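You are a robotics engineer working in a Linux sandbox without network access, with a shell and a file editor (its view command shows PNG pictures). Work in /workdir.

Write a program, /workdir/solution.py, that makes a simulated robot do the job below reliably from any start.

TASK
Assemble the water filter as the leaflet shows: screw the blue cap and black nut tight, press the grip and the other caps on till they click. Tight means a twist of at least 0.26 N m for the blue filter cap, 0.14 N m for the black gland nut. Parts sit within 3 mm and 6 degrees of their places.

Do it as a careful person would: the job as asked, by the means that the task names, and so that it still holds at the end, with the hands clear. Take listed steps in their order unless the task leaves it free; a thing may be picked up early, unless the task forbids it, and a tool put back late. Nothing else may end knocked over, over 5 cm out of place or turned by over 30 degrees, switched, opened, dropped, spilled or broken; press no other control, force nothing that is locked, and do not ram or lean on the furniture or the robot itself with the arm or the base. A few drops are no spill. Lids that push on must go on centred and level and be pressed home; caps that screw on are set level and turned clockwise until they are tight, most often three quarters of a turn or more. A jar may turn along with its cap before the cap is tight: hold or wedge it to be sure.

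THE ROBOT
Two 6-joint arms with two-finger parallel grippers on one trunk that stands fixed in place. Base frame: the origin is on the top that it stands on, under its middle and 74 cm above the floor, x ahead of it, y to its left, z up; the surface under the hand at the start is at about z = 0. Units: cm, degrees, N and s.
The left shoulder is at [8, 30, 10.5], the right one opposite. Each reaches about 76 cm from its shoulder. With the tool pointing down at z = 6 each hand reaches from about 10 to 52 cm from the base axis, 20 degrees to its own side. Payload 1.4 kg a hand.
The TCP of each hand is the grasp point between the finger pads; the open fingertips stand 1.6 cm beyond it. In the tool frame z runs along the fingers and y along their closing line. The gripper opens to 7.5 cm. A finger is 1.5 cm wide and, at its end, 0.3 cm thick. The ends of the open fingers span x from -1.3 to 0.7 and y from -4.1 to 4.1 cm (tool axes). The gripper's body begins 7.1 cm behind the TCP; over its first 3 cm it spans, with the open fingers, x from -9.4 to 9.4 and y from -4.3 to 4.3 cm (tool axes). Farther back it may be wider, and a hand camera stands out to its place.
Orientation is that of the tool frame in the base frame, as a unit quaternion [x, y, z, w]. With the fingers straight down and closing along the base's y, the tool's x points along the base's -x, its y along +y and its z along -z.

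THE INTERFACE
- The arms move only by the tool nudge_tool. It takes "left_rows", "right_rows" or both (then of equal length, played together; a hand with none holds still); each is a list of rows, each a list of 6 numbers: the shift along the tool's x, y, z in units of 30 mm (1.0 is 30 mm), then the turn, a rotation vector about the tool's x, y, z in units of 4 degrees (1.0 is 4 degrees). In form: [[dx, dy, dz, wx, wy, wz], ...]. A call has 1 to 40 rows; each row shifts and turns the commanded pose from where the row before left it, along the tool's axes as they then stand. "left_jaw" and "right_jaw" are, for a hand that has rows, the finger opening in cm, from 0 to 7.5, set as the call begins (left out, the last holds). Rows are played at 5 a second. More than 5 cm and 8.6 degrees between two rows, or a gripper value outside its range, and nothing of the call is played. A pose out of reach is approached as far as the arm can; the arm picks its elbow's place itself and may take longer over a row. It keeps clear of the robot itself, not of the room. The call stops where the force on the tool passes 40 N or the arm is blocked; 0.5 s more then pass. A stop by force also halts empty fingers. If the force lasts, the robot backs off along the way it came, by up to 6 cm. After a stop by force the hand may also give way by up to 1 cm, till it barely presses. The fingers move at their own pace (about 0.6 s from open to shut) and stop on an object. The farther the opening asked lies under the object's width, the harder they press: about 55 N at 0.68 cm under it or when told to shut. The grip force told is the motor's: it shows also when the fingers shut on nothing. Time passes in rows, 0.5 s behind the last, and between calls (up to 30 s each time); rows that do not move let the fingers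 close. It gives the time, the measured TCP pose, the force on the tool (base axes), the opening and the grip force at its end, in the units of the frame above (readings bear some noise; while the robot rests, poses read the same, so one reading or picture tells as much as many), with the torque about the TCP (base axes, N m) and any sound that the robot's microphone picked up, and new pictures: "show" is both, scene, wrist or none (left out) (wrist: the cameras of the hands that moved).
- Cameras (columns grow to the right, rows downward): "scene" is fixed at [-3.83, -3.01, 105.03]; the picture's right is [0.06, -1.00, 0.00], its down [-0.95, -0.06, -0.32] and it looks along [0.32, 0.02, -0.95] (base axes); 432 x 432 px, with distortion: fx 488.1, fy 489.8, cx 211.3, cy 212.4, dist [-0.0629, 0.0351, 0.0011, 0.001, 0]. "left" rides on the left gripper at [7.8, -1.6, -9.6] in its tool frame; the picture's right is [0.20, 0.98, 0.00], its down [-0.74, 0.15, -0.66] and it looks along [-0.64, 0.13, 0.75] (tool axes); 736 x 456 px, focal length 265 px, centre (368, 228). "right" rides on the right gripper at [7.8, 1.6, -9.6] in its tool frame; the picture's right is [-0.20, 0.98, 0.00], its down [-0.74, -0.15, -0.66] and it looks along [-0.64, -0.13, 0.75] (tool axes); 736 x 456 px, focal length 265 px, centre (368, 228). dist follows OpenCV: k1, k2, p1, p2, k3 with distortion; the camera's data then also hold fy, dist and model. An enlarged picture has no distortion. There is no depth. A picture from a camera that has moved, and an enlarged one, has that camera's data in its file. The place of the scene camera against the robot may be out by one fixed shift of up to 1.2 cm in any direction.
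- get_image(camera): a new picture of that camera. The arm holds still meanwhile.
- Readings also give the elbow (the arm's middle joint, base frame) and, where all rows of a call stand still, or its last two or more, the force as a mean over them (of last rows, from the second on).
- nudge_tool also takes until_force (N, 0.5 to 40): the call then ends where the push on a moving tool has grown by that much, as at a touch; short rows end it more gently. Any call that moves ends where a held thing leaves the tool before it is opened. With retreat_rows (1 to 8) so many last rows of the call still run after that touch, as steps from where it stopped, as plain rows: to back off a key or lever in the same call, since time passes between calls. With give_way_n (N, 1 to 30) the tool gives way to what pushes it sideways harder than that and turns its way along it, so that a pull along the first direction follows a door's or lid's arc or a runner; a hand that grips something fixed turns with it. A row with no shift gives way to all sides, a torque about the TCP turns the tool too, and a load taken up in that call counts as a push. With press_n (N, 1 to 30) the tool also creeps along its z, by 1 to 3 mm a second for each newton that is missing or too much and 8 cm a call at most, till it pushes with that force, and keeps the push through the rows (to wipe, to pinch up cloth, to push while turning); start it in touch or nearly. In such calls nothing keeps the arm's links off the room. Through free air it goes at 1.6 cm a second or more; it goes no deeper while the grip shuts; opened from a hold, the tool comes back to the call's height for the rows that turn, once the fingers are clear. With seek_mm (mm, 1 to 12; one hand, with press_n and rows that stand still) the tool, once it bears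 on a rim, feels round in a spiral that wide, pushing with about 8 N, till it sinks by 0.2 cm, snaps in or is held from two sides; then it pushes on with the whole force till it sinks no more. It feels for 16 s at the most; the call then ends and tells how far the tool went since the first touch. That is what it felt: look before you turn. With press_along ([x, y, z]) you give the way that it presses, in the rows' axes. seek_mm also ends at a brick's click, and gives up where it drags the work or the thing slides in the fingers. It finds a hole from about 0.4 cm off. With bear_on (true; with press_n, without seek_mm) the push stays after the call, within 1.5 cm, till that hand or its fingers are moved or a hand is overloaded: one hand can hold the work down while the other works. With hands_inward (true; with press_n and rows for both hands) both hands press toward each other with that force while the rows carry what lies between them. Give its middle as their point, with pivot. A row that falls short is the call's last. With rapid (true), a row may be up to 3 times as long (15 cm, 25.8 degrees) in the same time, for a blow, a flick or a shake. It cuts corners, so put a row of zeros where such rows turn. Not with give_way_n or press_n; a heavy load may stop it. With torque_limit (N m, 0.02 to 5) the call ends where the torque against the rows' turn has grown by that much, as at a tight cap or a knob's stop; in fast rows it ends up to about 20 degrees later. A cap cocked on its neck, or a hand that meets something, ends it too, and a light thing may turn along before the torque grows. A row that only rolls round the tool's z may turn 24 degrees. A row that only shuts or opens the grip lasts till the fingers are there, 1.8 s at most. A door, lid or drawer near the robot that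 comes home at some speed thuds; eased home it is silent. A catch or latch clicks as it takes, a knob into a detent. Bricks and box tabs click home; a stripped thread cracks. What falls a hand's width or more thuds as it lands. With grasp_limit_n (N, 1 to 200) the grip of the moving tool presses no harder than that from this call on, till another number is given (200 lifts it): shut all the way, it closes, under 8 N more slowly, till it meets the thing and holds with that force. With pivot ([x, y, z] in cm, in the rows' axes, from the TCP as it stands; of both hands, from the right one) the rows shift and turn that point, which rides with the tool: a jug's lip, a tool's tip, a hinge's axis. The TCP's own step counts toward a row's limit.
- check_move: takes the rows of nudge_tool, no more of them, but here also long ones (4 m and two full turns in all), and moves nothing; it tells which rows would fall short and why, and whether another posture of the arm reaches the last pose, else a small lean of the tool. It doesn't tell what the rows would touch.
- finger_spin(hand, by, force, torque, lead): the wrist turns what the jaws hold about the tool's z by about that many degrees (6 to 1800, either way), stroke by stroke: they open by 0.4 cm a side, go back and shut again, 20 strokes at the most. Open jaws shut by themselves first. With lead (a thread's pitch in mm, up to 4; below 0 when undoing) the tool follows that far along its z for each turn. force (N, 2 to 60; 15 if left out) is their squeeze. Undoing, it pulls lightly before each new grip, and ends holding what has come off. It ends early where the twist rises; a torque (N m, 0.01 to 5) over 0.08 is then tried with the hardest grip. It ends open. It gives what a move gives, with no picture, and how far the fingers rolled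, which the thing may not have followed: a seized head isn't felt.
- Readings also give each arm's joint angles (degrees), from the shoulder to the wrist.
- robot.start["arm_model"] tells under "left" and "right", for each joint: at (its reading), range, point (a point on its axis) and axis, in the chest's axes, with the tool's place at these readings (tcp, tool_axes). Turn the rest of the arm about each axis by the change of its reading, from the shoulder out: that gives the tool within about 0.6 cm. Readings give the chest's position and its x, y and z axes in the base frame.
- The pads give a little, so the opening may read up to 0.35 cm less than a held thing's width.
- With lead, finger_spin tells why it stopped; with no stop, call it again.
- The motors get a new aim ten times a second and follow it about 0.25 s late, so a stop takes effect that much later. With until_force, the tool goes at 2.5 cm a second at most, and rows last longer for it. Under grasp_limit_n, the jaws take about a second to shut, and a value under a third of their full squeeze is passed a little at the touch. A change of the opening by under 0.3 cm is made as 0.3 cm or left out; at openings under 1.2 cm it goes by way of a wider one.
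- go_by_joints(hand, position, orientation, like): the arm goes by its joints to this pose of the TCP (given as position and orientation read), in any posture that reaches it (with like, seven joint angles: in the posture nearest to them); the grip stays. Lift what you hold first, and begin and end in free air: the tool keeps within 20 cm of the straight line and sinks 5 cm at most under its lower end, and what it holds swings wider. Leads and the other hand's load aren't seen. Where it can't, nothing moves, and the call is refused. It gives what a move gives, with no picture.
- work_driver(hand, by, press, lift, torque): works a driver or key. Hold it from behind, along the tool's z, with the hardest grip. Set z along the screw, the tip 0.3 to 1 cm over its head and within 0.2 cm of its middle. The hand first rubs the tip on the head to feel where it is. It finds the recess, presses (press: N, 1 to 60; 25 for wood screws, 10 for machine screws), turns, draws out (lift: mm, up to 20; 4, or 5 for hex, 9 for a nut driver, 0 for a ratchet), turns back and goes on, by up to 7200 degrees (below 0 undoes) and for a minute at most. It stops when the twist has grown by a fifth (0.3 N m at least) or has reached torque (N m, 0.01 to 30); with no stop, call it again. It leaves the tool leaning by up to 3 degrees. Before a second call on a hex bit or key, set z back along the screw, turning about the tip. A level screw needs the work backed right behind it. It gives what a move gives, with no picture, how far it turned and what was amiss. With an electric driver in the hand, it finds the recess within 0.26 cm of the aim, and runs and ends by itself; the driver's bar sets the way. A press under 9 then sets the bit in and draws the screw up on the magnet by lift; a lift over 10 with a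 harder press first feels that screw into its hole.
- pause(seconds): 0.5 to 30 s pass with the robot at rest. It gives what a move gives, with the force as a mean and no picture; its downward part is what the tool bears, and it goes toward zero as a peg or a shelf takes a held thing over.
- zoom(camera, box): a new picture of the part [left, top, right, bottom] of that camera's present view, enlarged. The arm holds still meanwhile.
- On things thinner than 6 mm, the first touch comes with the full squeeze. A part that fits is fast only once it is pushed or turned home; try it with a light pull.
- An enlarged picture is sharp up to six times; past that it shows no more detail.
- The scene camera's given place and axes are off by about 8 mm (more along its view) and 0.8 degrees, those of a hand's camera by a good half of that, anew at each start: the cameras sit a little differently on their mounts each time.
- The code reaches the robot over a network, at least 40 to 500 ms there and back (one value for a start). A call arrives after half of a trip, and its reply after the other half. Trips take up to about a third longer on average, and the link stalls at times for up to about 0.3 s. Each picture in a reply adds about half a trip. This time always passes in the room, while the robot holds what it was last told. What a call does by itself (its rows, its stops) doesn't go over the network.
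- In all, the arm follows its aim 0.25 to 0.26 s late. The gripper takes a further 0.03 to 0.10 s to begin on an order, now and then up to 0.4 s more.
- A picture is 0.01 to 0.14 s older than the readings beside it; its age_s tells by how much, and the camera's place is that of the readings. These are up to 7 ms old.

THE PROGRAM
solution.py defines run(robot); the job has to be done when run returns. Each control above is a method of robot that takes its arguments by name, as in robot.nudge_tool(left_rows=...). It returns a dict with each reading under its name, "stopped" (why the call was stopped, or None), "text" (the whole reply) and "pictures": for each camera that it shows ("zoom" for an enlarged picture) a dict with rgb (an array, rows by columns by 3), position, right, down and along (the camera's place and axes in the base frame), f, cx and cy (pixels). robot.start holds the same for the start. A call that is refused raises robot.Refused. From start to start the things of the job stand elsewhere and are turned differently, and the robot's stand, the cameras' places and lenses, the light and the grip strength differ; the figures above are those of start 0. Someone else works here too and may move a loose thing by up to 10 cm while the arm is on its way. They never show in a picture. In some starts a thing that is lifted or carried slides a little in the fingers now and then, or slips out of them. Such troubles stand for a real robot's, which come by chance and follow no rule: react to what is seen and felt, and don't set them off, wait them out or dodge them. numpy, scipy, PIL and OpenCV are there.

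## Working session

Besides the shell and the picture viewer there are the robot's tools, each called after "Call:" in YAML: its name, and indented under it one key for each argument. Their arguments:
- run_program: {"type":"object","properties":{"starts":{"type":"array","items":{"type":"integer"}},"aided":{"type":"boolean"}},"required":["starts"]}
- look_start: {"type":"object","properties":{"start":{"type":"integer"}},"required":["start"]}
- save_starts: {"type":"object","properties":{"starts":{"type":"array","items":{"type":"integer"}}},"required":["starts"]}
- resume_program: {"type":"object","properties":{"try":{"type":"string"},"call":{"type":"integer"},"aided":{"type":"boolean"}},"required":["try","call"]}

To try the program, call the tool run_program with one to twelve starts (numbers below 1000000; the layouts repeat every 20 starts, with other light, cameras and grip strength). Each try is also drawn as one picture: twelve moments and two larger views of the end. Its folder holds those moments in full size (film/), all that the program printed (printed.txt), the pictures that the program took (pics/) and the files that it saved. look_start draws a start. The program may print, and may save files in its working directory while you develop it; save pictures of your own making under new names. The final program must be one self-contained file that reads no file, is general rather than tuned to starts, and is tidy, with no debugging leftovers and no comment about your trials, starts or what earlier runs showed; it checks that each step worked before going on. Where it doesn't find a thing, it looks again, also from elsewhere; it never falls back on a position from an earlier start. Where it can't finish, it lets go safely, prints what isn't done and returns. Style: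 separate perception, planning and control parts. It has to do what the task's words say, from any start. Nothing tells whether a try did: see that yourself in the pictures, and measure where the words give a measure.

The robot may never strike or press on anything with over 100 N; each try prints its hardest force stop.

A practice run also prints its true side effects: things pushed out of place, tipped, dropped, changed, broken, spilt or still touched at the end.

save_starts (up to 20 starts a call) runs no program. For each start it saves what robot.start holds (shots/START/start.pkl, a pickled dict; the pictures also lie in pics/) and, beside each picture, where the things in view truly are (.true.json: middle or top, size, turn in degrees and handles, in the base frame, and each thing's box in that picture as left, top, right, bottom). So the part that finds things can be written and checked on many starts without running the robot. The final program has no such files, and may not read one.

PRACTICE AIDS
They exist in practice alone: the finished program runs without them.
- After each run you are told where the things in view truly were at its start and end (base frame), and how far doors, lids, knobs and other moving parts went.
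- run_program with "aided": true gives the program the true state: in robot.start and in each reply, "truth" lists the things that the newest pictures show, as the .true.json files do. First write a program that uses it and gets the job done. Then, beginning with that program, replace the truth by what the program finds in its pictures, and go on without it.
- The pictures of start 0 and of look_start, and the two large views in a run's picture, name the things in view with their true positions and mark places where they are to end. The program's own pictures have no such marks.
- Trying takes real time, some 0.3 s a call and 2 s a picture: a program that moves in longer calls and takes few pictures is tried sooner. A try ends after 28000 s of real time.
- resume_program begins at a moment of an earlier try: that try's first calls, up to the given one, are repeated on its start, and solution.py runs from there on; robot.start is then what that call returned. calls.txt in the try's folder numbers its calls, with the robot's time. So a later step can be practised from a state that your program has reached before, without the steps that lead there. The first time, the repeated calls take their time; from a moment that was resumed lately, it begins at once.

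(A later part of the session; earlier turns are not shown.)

```bash
cd /workdir && ls && wc -l src/* && ls -d runs/* 2>/dev/null | tail -5; cat m4.py
```

```text
ba.py
bak
build.py
cams1.pkl
cams2.pkl
dev.py
devhook.py
ed.py
fitbody.py
fitfing.py
fitparts.py
fitrail.py
gen1.py
gen2.py
kin.py
l8.py
m1.py
m2.py
m3.py
m4.py
m_collect.py
mont.py
pics
runs
sc.py
shots
solution.py
src
start0
t1.py
t10.py
t11.py
t12.py
t2.py
t3.py
t4.py
t5.py
t6.py
t7.py
t8.py
t9.py
tr.py
v
  254 src/a_geom.py
  157 src/b_shapes.py
  241 src/c_vision.py
  196 src/d_arm.py
  177 src/e_motion.py
   33 src/f_look.py
  118 src/g_grasp.py
  178 src/h_eyes.py
   70 src/i_moves.py
  248 src/j_skills.py
   84 src/k_find.py
 1756 total
runs/019_start61
runs/019_start65
runs/021_start100
runs/021_start102
runs/021_start103
def collect(F):
    Logged.limit=700; WAKE(F); D=Finder(F.rig,F.bench,F.eyes,F.mover); D.find_board()
    b=TRUTH()['filter pump body']['centre']; LOG('BOARD',inv(F.bench.base)[:3,3],b,[a.errors[a.BASE]*[1,1,1,57,57,57] for a in F.arms])
    for x,y in D.SURVEY:
        for a in F.arms:
            if D.overlook(a,x,y): v=F.eyes.locate(a); KEEP('survey',[(v,F.eyes.hands(),a.side,F.mover.other_balls(a))],F)
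            else: LOG('NOVIEW',x,y,a.side)
    for p in F.bench.parts:
        t=TRUE(p)
        if p.T is None and t:
            c=np.array(t['centre'])-[b[0],b[1],0]; a=F.arms[0 if t['centre'][1]>0 else 1]; r=math.hypot(p.radius,p.height/2)+1.5; first=None
            for k in range(2 if t['tilt']>4 else 1):
                cost=None if first is None else (lambda e:6*np.maximum(unit(e-c)@first-.75,0)/.25)
                if F.mover.look_at(a,c[None],(24,36),(40,75),F.bench.things(),cost):
                    F.eyes.locate(a); v=F.eyes.close_up(a,c[None],r); first=unit(v.eye-c); KEEP(p.name,[(v,F.eyes.hands(),a.side,None)],F)
                else: LOG('NOLOOK',p.name)
def run(robot):
    F=Fitter(Logged(robot)); P=F.bench.parts
    if START>=100: return collect(F)
    Logged.limit=1100; Logged.most=330
    AIDED(F)
    for k in ([7,8,9,10] if START<60 else [3,4]): SAVE(F,P[k].name); F.fit(P[k])
```

```bash
cd /workdir && cat src/a_geom.py src/b_shapes.py
```

```text
import math
from dataclasses import dataclass

import cv2
import numpy as np
from scipy.linalg import block_diag
from scipy.sparse.csgraph import dijkstra
from scipy.spatial import ConvexHull
from scipy.spatial.transform import Rotation

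# =====================================================================================================================
# GEOMETRY (cm and radians; a pose is a 4 x 4 matrix)
# =====================================================================================================================

X, Y, UP = np.eye(3)
DEG = math.pi / 180


def unit(v):
    v = np.asarray(v, float)
    return v / np.maximum(np.linalg.norm(v, axis=-1, keepdims=True), 1e-12)


def norm(v):
    return float(np.linalg.norm(v))


def angle(a, b):
    return math.acos(float(np.clip(unit(a) @ unit(b), -1, 1)))


def rot(v):
    return cv2.Rodrigues(np.asarray(v, float))[0]


def rotvec(R):
    return Rotation.from_matrix(R).as_rotvec()


def swing(a, b):
    """The shortest turn that takes direction a to direction b, as a rotation vector."""
    axis = np.cross(a, b)
    if norm(axis) < 1e-9:
        axis = np.cross(a, X if abs(unit(a)[0]) < 0.9 else Y)
    return unit(axis) * angle(a, b)


def pose(p=(0, 0, 0), R=None):
    T = np.eye(4)
    T[:3, 3] = p
    if R is not None:
        T[:3, :3] = R
    return T


def axis_pose(p, axis):
    return pose(p, rot(swing(UP, axis)))


def aligned(T, foot, axis=UP):
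    """The pose of a round part nearest to T that has this foot and axis."""
    return pose(foot, rot(swing(T[:3, 2], axis)) @ T[:3, :3])


def tilt(T):
    return angle(T[:3, 2], UP)


def inv(T):
    return pose(-T[:3, :3].T @ T[:3, 3], T[:3, :3].T)


def apply(T, points):
    return np.asarray(points, float) @ T[:3, :3].T + T[:3, 3]


def shifted(T, by):
    return pose(T[:3, 3] + by, T[:3, :3])


def twisted(T, twist, about):
    """T shifted by twist[:3] and turned by twist[3:] about a point."""
    R = rot(twist[3:])
    return pose(R @ (T[:3, 3] - about) + about + twist[:3], R @ T[:3, :3])


def twist_between(A, B, about=None):
    """The twist that takes pose A to pose B."""
    about = A[:3, 3] if about is None else about
    return np.r_[apply(B @ inv(A), about) - about, rotvec(B[:3, :3] @ A[:3, :3].T)]


def spread(shift, turn):
    """A covariance of a twist, from standard deviations in cm and degrees."""
    return np.diag(np.r_[np.broadcast_to(shift, 3), np.broadcast_to(turn, 3) * DEG] ** 2)


def frame_change(R):
    return np.kron(np.eye(2), R)


def lever(offset):
    """Turns a twist about a point into the same twist about the point that lies `offset` farther."""
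    M = np.eye(6)
    M[:3, 3:] = np.cross(np.eye(3), offset).T
    return M


MESH, OTHER, GREEN, WOOD, GREY, DARK, BLUE, RED, ORANGE, YELLOW, CREAM = range(-1, 10)


class Lathe:
    """A solid of revolution about an upright axis, given by its profile [(radius, height), ...]."""

    def __init__(self, colour, profile, at=(0, 0)):
        self.profile = np.array(profile, float)
        self.colours = np.broadcast_to(colour, len(profile) - 1)
        self.at = np.r_[at, 0.0]
        self.radius = self.profile[:, 0].max()
        self.low, self.high = self.profile[:, 1].min(), self.profile[:, 1].max()
        self.centre = self.at + UP * (self.low + self.high) / 2
        self.bound = math.hypot(self.radius, (self.high - self.low) / 2)

    def hit(self, eye, rays):
        """How far each ray goes till it meets the solid, and the colour there."""
        ex, ey, ez = eye - self.at
        dx, dy, dz = rays.T
        (r0, z0), (r1, z1) = self.profile[:-1].T[:, :, None], self.profile[1:].T[:, :, None]
        flat = np.abs(z1 - z0) < 1e-6
        slope = (r1 - r0) / np.where(flat, 1, z1 - z0)
        ra, rb = r0 + slope * (ez - z0), slope * dz
        a, b, c = dx * dx + dy * dy - rb * rb, ex * dx + ey * dy - ra * rb, ex * ex + ey * ey - ra * ra
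        with np.errstate(divide="ignore", invalid="ignore"):
            root = np.sqrt(b * b - a * c)
            both = np.stack([(-b - root) / a, (-b + root) / a])
            side = np.where((both > 0) & ((ez + both * dz - z0) * (ez + both * dz - z1) <= 0), both, np.inf).min(0)
            s = (z0 - ez) / dz
            r = np.hypot(ex + s * dx, ey + s * dy)
            far = np.where(flat, np.where((s > 0) & ((r - r0) * (r - r1) <= 0), s, np.inf), side)
        return far.min(0), self.colours[far.argmin(0)]

    def edges(self, eye, step):
        """Points and tangents of the circles and side lines, and whether each shows only as an outline."""
        out = []
        e = eye - self.at
        bearing, reach = math.atan2(e[1], e[0]), math.hypot(e[0], e[1])
        along = unit(np.diff(self.profile, axis=0))
        for k, (r, z) in enumerate(self.profile):
            if r > 0 and not (k and k == len(along) and np.allclose(self.profile[0], (r, z))):
                n = int(np.clip(2 * math.pi * r / step, 12, 90))
                a = (np.arange(n) + 0.5) * 2 * math.pi / n + bearing
                smooth = 0 < k < len(along) and along[k - 1] @ along[k] > 0.8 and self.colours[k - 1] == self.colours[k]
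                out.append((np.c_[r * np.cos(a), r * np.sin(a), np.full(n, z)], np.c_[-np.sin(a), np.cos(a), 0 * a],
                            np.full(n, smooth)))
        for (r0, z0), (r1, z1) in zip(self.profile[:-1], self.profile[1:]):
            apex = r0 + (r1 - r0) * (e[2] - z0) / (z1 - z0) if z1 > z0 + 1e-6 else math.inf
            if abs(apex) < reach:
                n = int(np.clip(math.hypot(r1 - r0, z1 - z0) / step, 1, 40))
                s = (np.arange(n)[:, None] + 0.5) / n
                for sign in (1, -1):
                    a = bearing + sign * math.acos(apex / reach)
                    p0, p1 = (np.array([r * math.cos(a), r * math.sin(a), z]) for r, z in ((r0, z0), (r1, z1)))
                    out.append((p0 + s * (p1 - p0), np.tile(unit(p1 - p0), (n, 1)), np.zeros(n, bool)))
        points, tangents, smooth = (np.concatenate(c) for c in zip(*out))
        return points + self.at, tangents, smooth

    def balls(self, size=0.5):
        """Balls (x, y, z, radius) that line the cylinder that holds the solid."""
        r = self.radius - 0.7 * size
        a = np.linspace(0, 2 * math.pi, max(1, round(4 * r) + 4 * (r > 0.2)), endpoint=False)
        levels = np.linspace(self.low + 0.7 * size, self.high - 0.7 * size, 2 + int((self.high - self.low) / 2.5))
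        return np.array([(r * math.cos(b), r * math.sin(b), z, size) for z in levels for b in a])

    def gap(self, points):
        """Distance to the cylinder that holds the solid (below 0 inside)."""
        q = points - self.centre
        d = np.stack([np.hypot(q[..., 0], q[..., 1]) - self.radius, np.abs(q[..., 2]) - (self.high - self.low) / 2])
        return np.linalg.norm(np.maximum(d, 0), axis=0) + np.minimum(d.max(0), 0)


class Hull:
    """A convex solid, given by its corners."""

    def __init__(self, colour, corners, top=None):
        self.corners = np.array(corners, float)
        self.centre = self.corners.mean(0)
        self.bound = np.linalg.norm(self.corners - self.centre, axis=1).max()
        hull = ConvexHull(self.corners)
        self.planes = np.unique(hull.equations.round(6), axis=0)
        self.colours = np.where(self.planes[:, 2] > 0.99, colour if top is None else top, colour)
        self.lines = []
        for i, (face, neighbours) in enumerate(zip(hull.simplices, hull.neighbors)):
            for k, j in enumerate(neighbours):
                bend = hull.equations[i, :3] @ hull.equations[j, :3]
                if j > i and bend < 0.9999:
                    self.lines.append((*self.corners[np.delete(face, k)], bend > 0.8))

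    def hit(self, eye, rays):
        height = (self.planes[:, :3] @ eye + self.planes[:, 3])[:, None]
        rate = self.planes[:, :3] @ rays.T
        with np.errstate(divide="ignore", invalid="ignore"):
            s = -height / rate
        enter, leave = np.where(rate < 0, s, -np.inf), np.where(rate >= 0, s, np.inf).min(0)
        far = enter.max(0)
        return np.where((far < leave) & (far > 0), far, np.inf), self.colours[enter.argmax(0)]

    def edges(self, eye, step):
        out = []
        for p0, p1, smooth in self.lines:
            n = int(np.clip(norm(p1 - p0) / (1.5 * step), 1, 70))
            out.append((p0 + (np.arange(n)[:, None] + 0.5) / n * (p1 - p0), np.tile(unit(p1 - p0), (n, 1)),
                        np.full(n, smooth)))
        return tuple(np.concatenate(c) for c in zip(*out))

    def gap(self, points):
        return (points @ self.planes[:, :3].T + self.planes[:, 3]).max(-1)


def box(colour, xs, ys, zs, top=None):
    return Hull(colour, [(x, y, z) for x in xs for y in ys for z in zs], top)


def tube(colour, inner, outer, low, high, at=(0, 0)):
    return Lathe(colour, [(outer, low), (outer, high), (inner, high), (inner, low)], at)


class Thing:
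    """Solids that move together."""

    def __init__(self, solids, T=None):
        self.solids = solids
        self.T = np.eye(4) if T is None else T

    def at(self, T):
        return Thing(self.solids, T)

    def gap(self, points):
        local = apply(inv(self.T), points)
        return np.min([solid.gap(local) for solid in self.solids], axis=0)


def cast(things, eye, rays):
    """For each ray: how far it goes, the colour that it meets, and the index of the thing."""
    far, colour, which = np.full(len(rays), np.inf), np.zeros(len(rays), int), np.full(len(rays), -1)
    for k, thing in enumerate(things):
        e, d = apply(inv(thing.T), eye), rays @ thing.T[:3, :3]
        for solid in thing.solids:
            to = solid.centre - e
            near = np.flatnonzero(to @ to - np.maximum(d @ to, 0) ** 2 < solid.bound ** 2 + 1e-6)
            if len(near):
                s, c = solid.hit(e, d[near])
                first = s < far[near]
                far[near[first]], colour[near[first]], which[near[first]] = s[first], c[first], k
    return far, colour, which
from src.a_geom import *  # DEV
# =====================================================================================================================
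# SHAPES: the fixtures, the parts and the hand. The work frame has its origin on the table under the pump body's middle.
# =====================================================================================================================

BOARD_TOP, FLOOR, RIM, INLET_RIM = 1.5, 3.3, 11.0, 6.1
BIG, PUMP, INLET = (0, -5.6), (0, 1.8), (0, 7.0)
CORE_STAND, PISTON_STAND, BALL_STAND, GASKET_STAND, EMPTY_STAND = (9, -26), (9, 17), (-4, 16), (-3, -17), (9, -17)


def socket(inner, outer, low, high, at):
    return Lathe(GREY, [(outer, low), (outer, high - 0.03), (inner + 0.12, high), (inner, high - 0.12), (inner, low)], at)


def nest_side(corners):
    return Hull(WOOD, [(x, y, z) for x, y, top in corners for z in (BOARD_TOP, top)])


NEST = ((4.07, 10.07, 2.9), (3.06, 9.06, 2.9), (2.83, 8.85, 2.5))
BOARD = Thing([box(WOOD, (-7.5, 13.5), (-44, 44), (0, BOARD_TOP), GREEN)]
              + [nest_side([(s * x, t * y, z) for x, y, z in NEST for t in (1, -1)]) for s in (1, -1)]
              + [nest_side([(t * x, s * y, z) for x, y, z in NEST for t in (1, -1)]) for s in (1, -1)]
              + [socket(2.05, 2.6, BOARD_TOP, 2.65, EMPTY_STAND), socket(0.96, 1.5, BOARD_TOP, 3.46, CORE_STAND),
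                 socket(1.06, 1.56, BOARD_TOP, 3.02, PISTON_STAND),
                 Lathe(GREY, [(0.66, BOARD_TOP), (0.66, 2.57), (0.3, 2.57)], BALL_STAND)]
              + [box(WOOD, np.add(GASKET_STAND[0], xs), np.add(GASKET_STAND[1], (-2.25, 2.25)), (BOARD_TOP, 2.3))
                 for xs in ((-1.65, -0.9), (0.9, 1.65))])
BODY = Thing([Hull(GREY, [(s * x, t * y, z) for x, y, z in ((2.78, 8.77, BOARD_TOP), (2.78, 8.77, 3.05), (2.6, 8.6, FLOOR))
                          for s in (1, -1) for t in (1, -1)]),
              box(GREY, (-0.4, 0.4), (-3.1, 0.3), (FLOOR, 8.08)), socket(2.04, 2.55, FLOOR, RIM, BIG),
              socket(1.05, 1.6, FLOOR, RIM, PUMP), socket(1.06, 1.6, FLOOR, INLET_RIM, INLET)])
LEAFLET = Thing([Hull(GREY, [(x, y, z) for x, z in ((0, 0), (10.6, 26.5), (19.3, 0)) for y in (-21, 21)])])

# In the base frame: the table, the camera's post, and where a leaflet that hasn't been seen yet may stand.
TABLE = Thing([box(WOOD, (-25, 80), (-95, 75), (-3, 0))])
POST = Thing([box(OTHER, (-10, 6), (-8, 8), (0, 100))])
BACK_OF_TABLE = Thing([Hull(OTHER, [(x, y, z) for x, z in ((43, 0), (53, 27), (80, 27), (80, 0)) for y in (-50, 40)])])


def finger_section(z, thickness):
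    back = 1.6 - z
    return [(x, y, z) for x in (0.62, -0.55 - 0.9 * back) for y in (0.041 * back - 0.02, thickness)]


FINGER = [np.array(finger_section(1.6, 0.26) + finger_section(-0.95, 0.66)),
          np.array(finger_section(-0.95, 0.66) + finger_section(-5.15, 2.35) + finger_section(-5.9, 2.35))]
PALM = box(DARK, (-9.4, 0.9), (-6.3, 6.3), (-10, -5.9))
FINGER_BALLS = [(x, y, z, r) for z, y, r, xs in (
    (1.42, 0.13, 0.2, (0.45, -0.45)), (0.9, 0.2, 0.25, (0.42, -0.3, -0.95)), (0.2, 0.29, 0.3, (0.36, -0.6, -1.5)),
    (-0.7, 0.4, 0.38, (0.28, -1, -2.2)), (-1.8, 0.62, 0.58, (0.1, -1.5, -2.9)), (-3.1, 0.9, 0.85, (-0.1, -2, -3.8)),
    (-4.9, 1.35, 1.3, (-0.4, -3, -5.5)), (-6, 1.35, 1.4, (-8.3,))) for x in xs]


def hand_solids(gap):
    return [Hull(DARK, (piece + (0, gap / 2, 0)) * (1, s, 1)) for s in (1, -1) for piece in FINGER]


def hand_balls(side, gap):
    """Balls (x, y, z, radius) in the tool frame that cover the wrist, the camera and the fingers."""
    y = -1.6 if side == "left" else 1.6
    balls = [(-4.4, 0, z, 3.4) for z in (-18, -14.5, -11)] + [(-8, 0, -10, 2.4)]
    balls += [(8.7, 1.1 * y, -10.7, 2.9), (4.4, 0.7 * y, -11.5, 1.4), (1.2, 0.4 * y, -11.8, 1.4)]
    balls += [(x, y, -7.7, 2.2) for x in (-7.9, -4.4, -0.9) for y in (-3.3, 0, 3.3)]
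    return np.array(balls + [(x, s * (gap / 2 + y), z, r) for s in (1, -1) for x, y, z, r in FINGER_BALLS], float)


def peg(radius, low, high, bevel):
    return [(0, low), (radius - bevel, low), (radius, low + bevel), (radius, high - bevel), (radius - bevel, high), (0, high)]


def spout(colour, radius, low, high):
    return Lathe([colour, colour, colour, GREY],
                 [(radius, low), (radius, high - 0.13), (radius - 0.13, high), (0.27, high), (0, high)])


@dataclass(eq=False)
class Part:
    """A part of the filter. Its own frame has the origin at its foot and z along its axis.

    It is gripped `grip_at` above its foot. Its foot comes in from the side at the height `over`, meets what takes it at
    `entry`, comes to lie at `rest` and ends at `seat`. `onto` is the earlier part that takes it, if the body doesn't."""

    name: str
    colour: int
    solids: list
    grip_at: float
    site: tuple
    over: float
    entry: float
    seat: float
    rest: float = None
    finish: str = "slide"
    onto: object = None
    stand: tuple = None
    wall: float = None      # a ring is held by its wall, which is this thick
    twist: float = None     # N m at which it is tight
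    grain: float = 0.0      # pitch of a pattern on its face
    squeeze: float = 200    # N
    mirror: bool = False    # its look tells too little to measure it by
    wobbles: bool = False   # it may lean in its place

    def __post_init__(self):
        self.height, self.radius = max(s.high for s in self.solids), max(s.radius for s in self.solids)
        self.width = self.wall or 2 * max(s.radius for s in self.solids if s.low <= self.grip_at <= s.high)
        self.balls = np.vstack([solid.balls() for solid in self.solids])
        self.corners = np.vstack([solid.balls(0.0)[:, :3] for solid in self.solids])
        self.T = None if self.stand is None else pose(self.stand)
        self.in_hand, self.placed = None, False

    def thing(self, T=None):
        return Thing(self.solids, self.T if T is None else T)

    def middle(self, T=None):
        return apply(self.T if T is None else T, UP * self.height / 2)

    def balls_in_hand(self):
        return np.c_[apply(self.in_hand, self.balls[:, :3]), self.balls[:, 3]]


def leaflet_parts():
    """The parts in the leaflet's order."""
    cartridge = Part("cartridge", BLUE, [Lathe(
        [BLUE, BLUE, BLUE, CREAM, BLUE, BLUE, BLUE, BLUE, CREAM, BLUE],
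        [(0, 0), (1.86, 0), (1.97, 0.11), (1.97, 0.68), (1.97, 8.27), (1.97, 9.1), (1.06, 9.1), (0.94, 8.98), (0.94, 8.27),
         (0.94, 0.6), (0, 0.6)])], 7.6, BIG, RIM, RIM, FLOOR)
    core = Part("carbon core", DARK, [Lathe(DARK, peg(0.885, 0, 9.7, 0.12))], 8.1, BIG, 12.4, 12.4, 3.9, onto=cartridge,
                stand=(*CORE_STAND, BOARD_TOP))
    gasket = Part("gasket", RED, [Lathe(RED, [(2.06, 0), (2.5, 0), (2.5, 0.57), (2.14, 0.57), (2.06, 0.47), (2.06, 0)])],
                  0.58, BIG, 13.6, 12.4, RIM, onto=cartridge, stand=(*GASKET_STAND, 2.3), wall=0.5)
    blue = Part("blue cap", BLUE, [
        Lathe(BLUE, [(0, 3.6), (2.04, 3.6), (2.04, 1.6), (2.6, 1.6), (2.6, 0.1), (2.7, 0), (2.93, 0), (2.93, 3.96),
                     (2.73, 4.16), (0.59, 4.16)]), spout(BLUE, 0.59, 4.16, 6.17)],
        2.4, BIG, 13.6, 12.3, 10.03, 10.63, "screw", twist=0.26)
    orange = Part("orange cap", ORANGE, [Lathe(ORANGE, [(0, 1.55), (0.65, 1.55), (0.65, 0.1), (0.75, 0), (0.99, 0),
                                                        (0.99, 1.74), (0.84, 1.89), (0, 1.89)])],
                  0.95, BIG, 16.2, 16.2, 14.77, 14.87, "click", onto=blue)
    strainer = Part("strainer", GREY, [Lathe(
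        [GREY, OTHER, OTHER, MESH, OTHER, GREY, GREY],
        [(0, 0), (0.88, 0), (1, 0.12), (1, 0.45), (1, 3.35), (1, 3.68), (0.88, 3.8), (0, 3.8)])],
        2.9, INLET, INLET_RIM, INLET_RIM, FLOOR, grain=0.17)
    yellow = Part("yellow cap", YELLOW, [
        Lathe(YELLOW, [(0, 1.87), (1.1, 1.87), (1.1, 0.89), (1.65, 0.89), (1.65, 0.1), (1.75, 0), (1.95, 0), (1.95, 2.15),
                       (1.8, 2.3), (0.48, 2.3)]), spout(YELLOW, 0.48, 2.3, 4.1)],
        1.2, INLET, 7.1, 6.2, 5.32, 5.42, "click")
    ball = Part("valve ball", GREY, [Lathe(OTHER, [(round(0.7 * math.sin(a), 4), 0.7 - 0.7 * math.cos(a))
                                                   for a in np.linspace(0, math.pi, 11)])],
                0.74, PUMP, RIM, RIM, FLOOR, stand=(*BALL_STAND, 2.4), squeeze=18, mirror=True)
    piston = Part("piston", GREY, [Lathe(GREY, peg(1.0, 0, 1.22, 0.1)),
                                   Lathe([OTHER, GREY, GREY], [(0.5, 1.22), (0.5, 11.08), (0.38, 11.2), (0, 11.2)])],
                  8.0, PUMP, RIM, RIM, 4.8, stand=(*PISTON_STAND, BOARD_TOP), wobbles=True)
    nut = Part("black nut", DARK, [Lathe(DARK, [(0.55, 1.8), (0.55, 1.05), (1.66, 1.05), (1.66, 0), (1.91, 0), (1.91, 1.8),
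                                                (0.55, 1.8)])],
               0.95, PUMP, 16.0, 14.95, 10.0, 10.6, "screw", onto=piston, twist=0.14)
    grip = Part("red grip", RED, [Lathe(RED, [(0, 1.25), (0.55, 1.25), (0.55, 0), (1.91, 0), (1.91, 1.58), (1.55, 2.04),
                                              (0.78, 2.29), (0, 2.3)])],
                0.85, PUMP, 16.0, 16.0, 14.75, 14.85, "click", onto=piston)
    return [cartridge, core, gasket, blue, orange, strainer, yellow, ball, piston, nut, grip]
```

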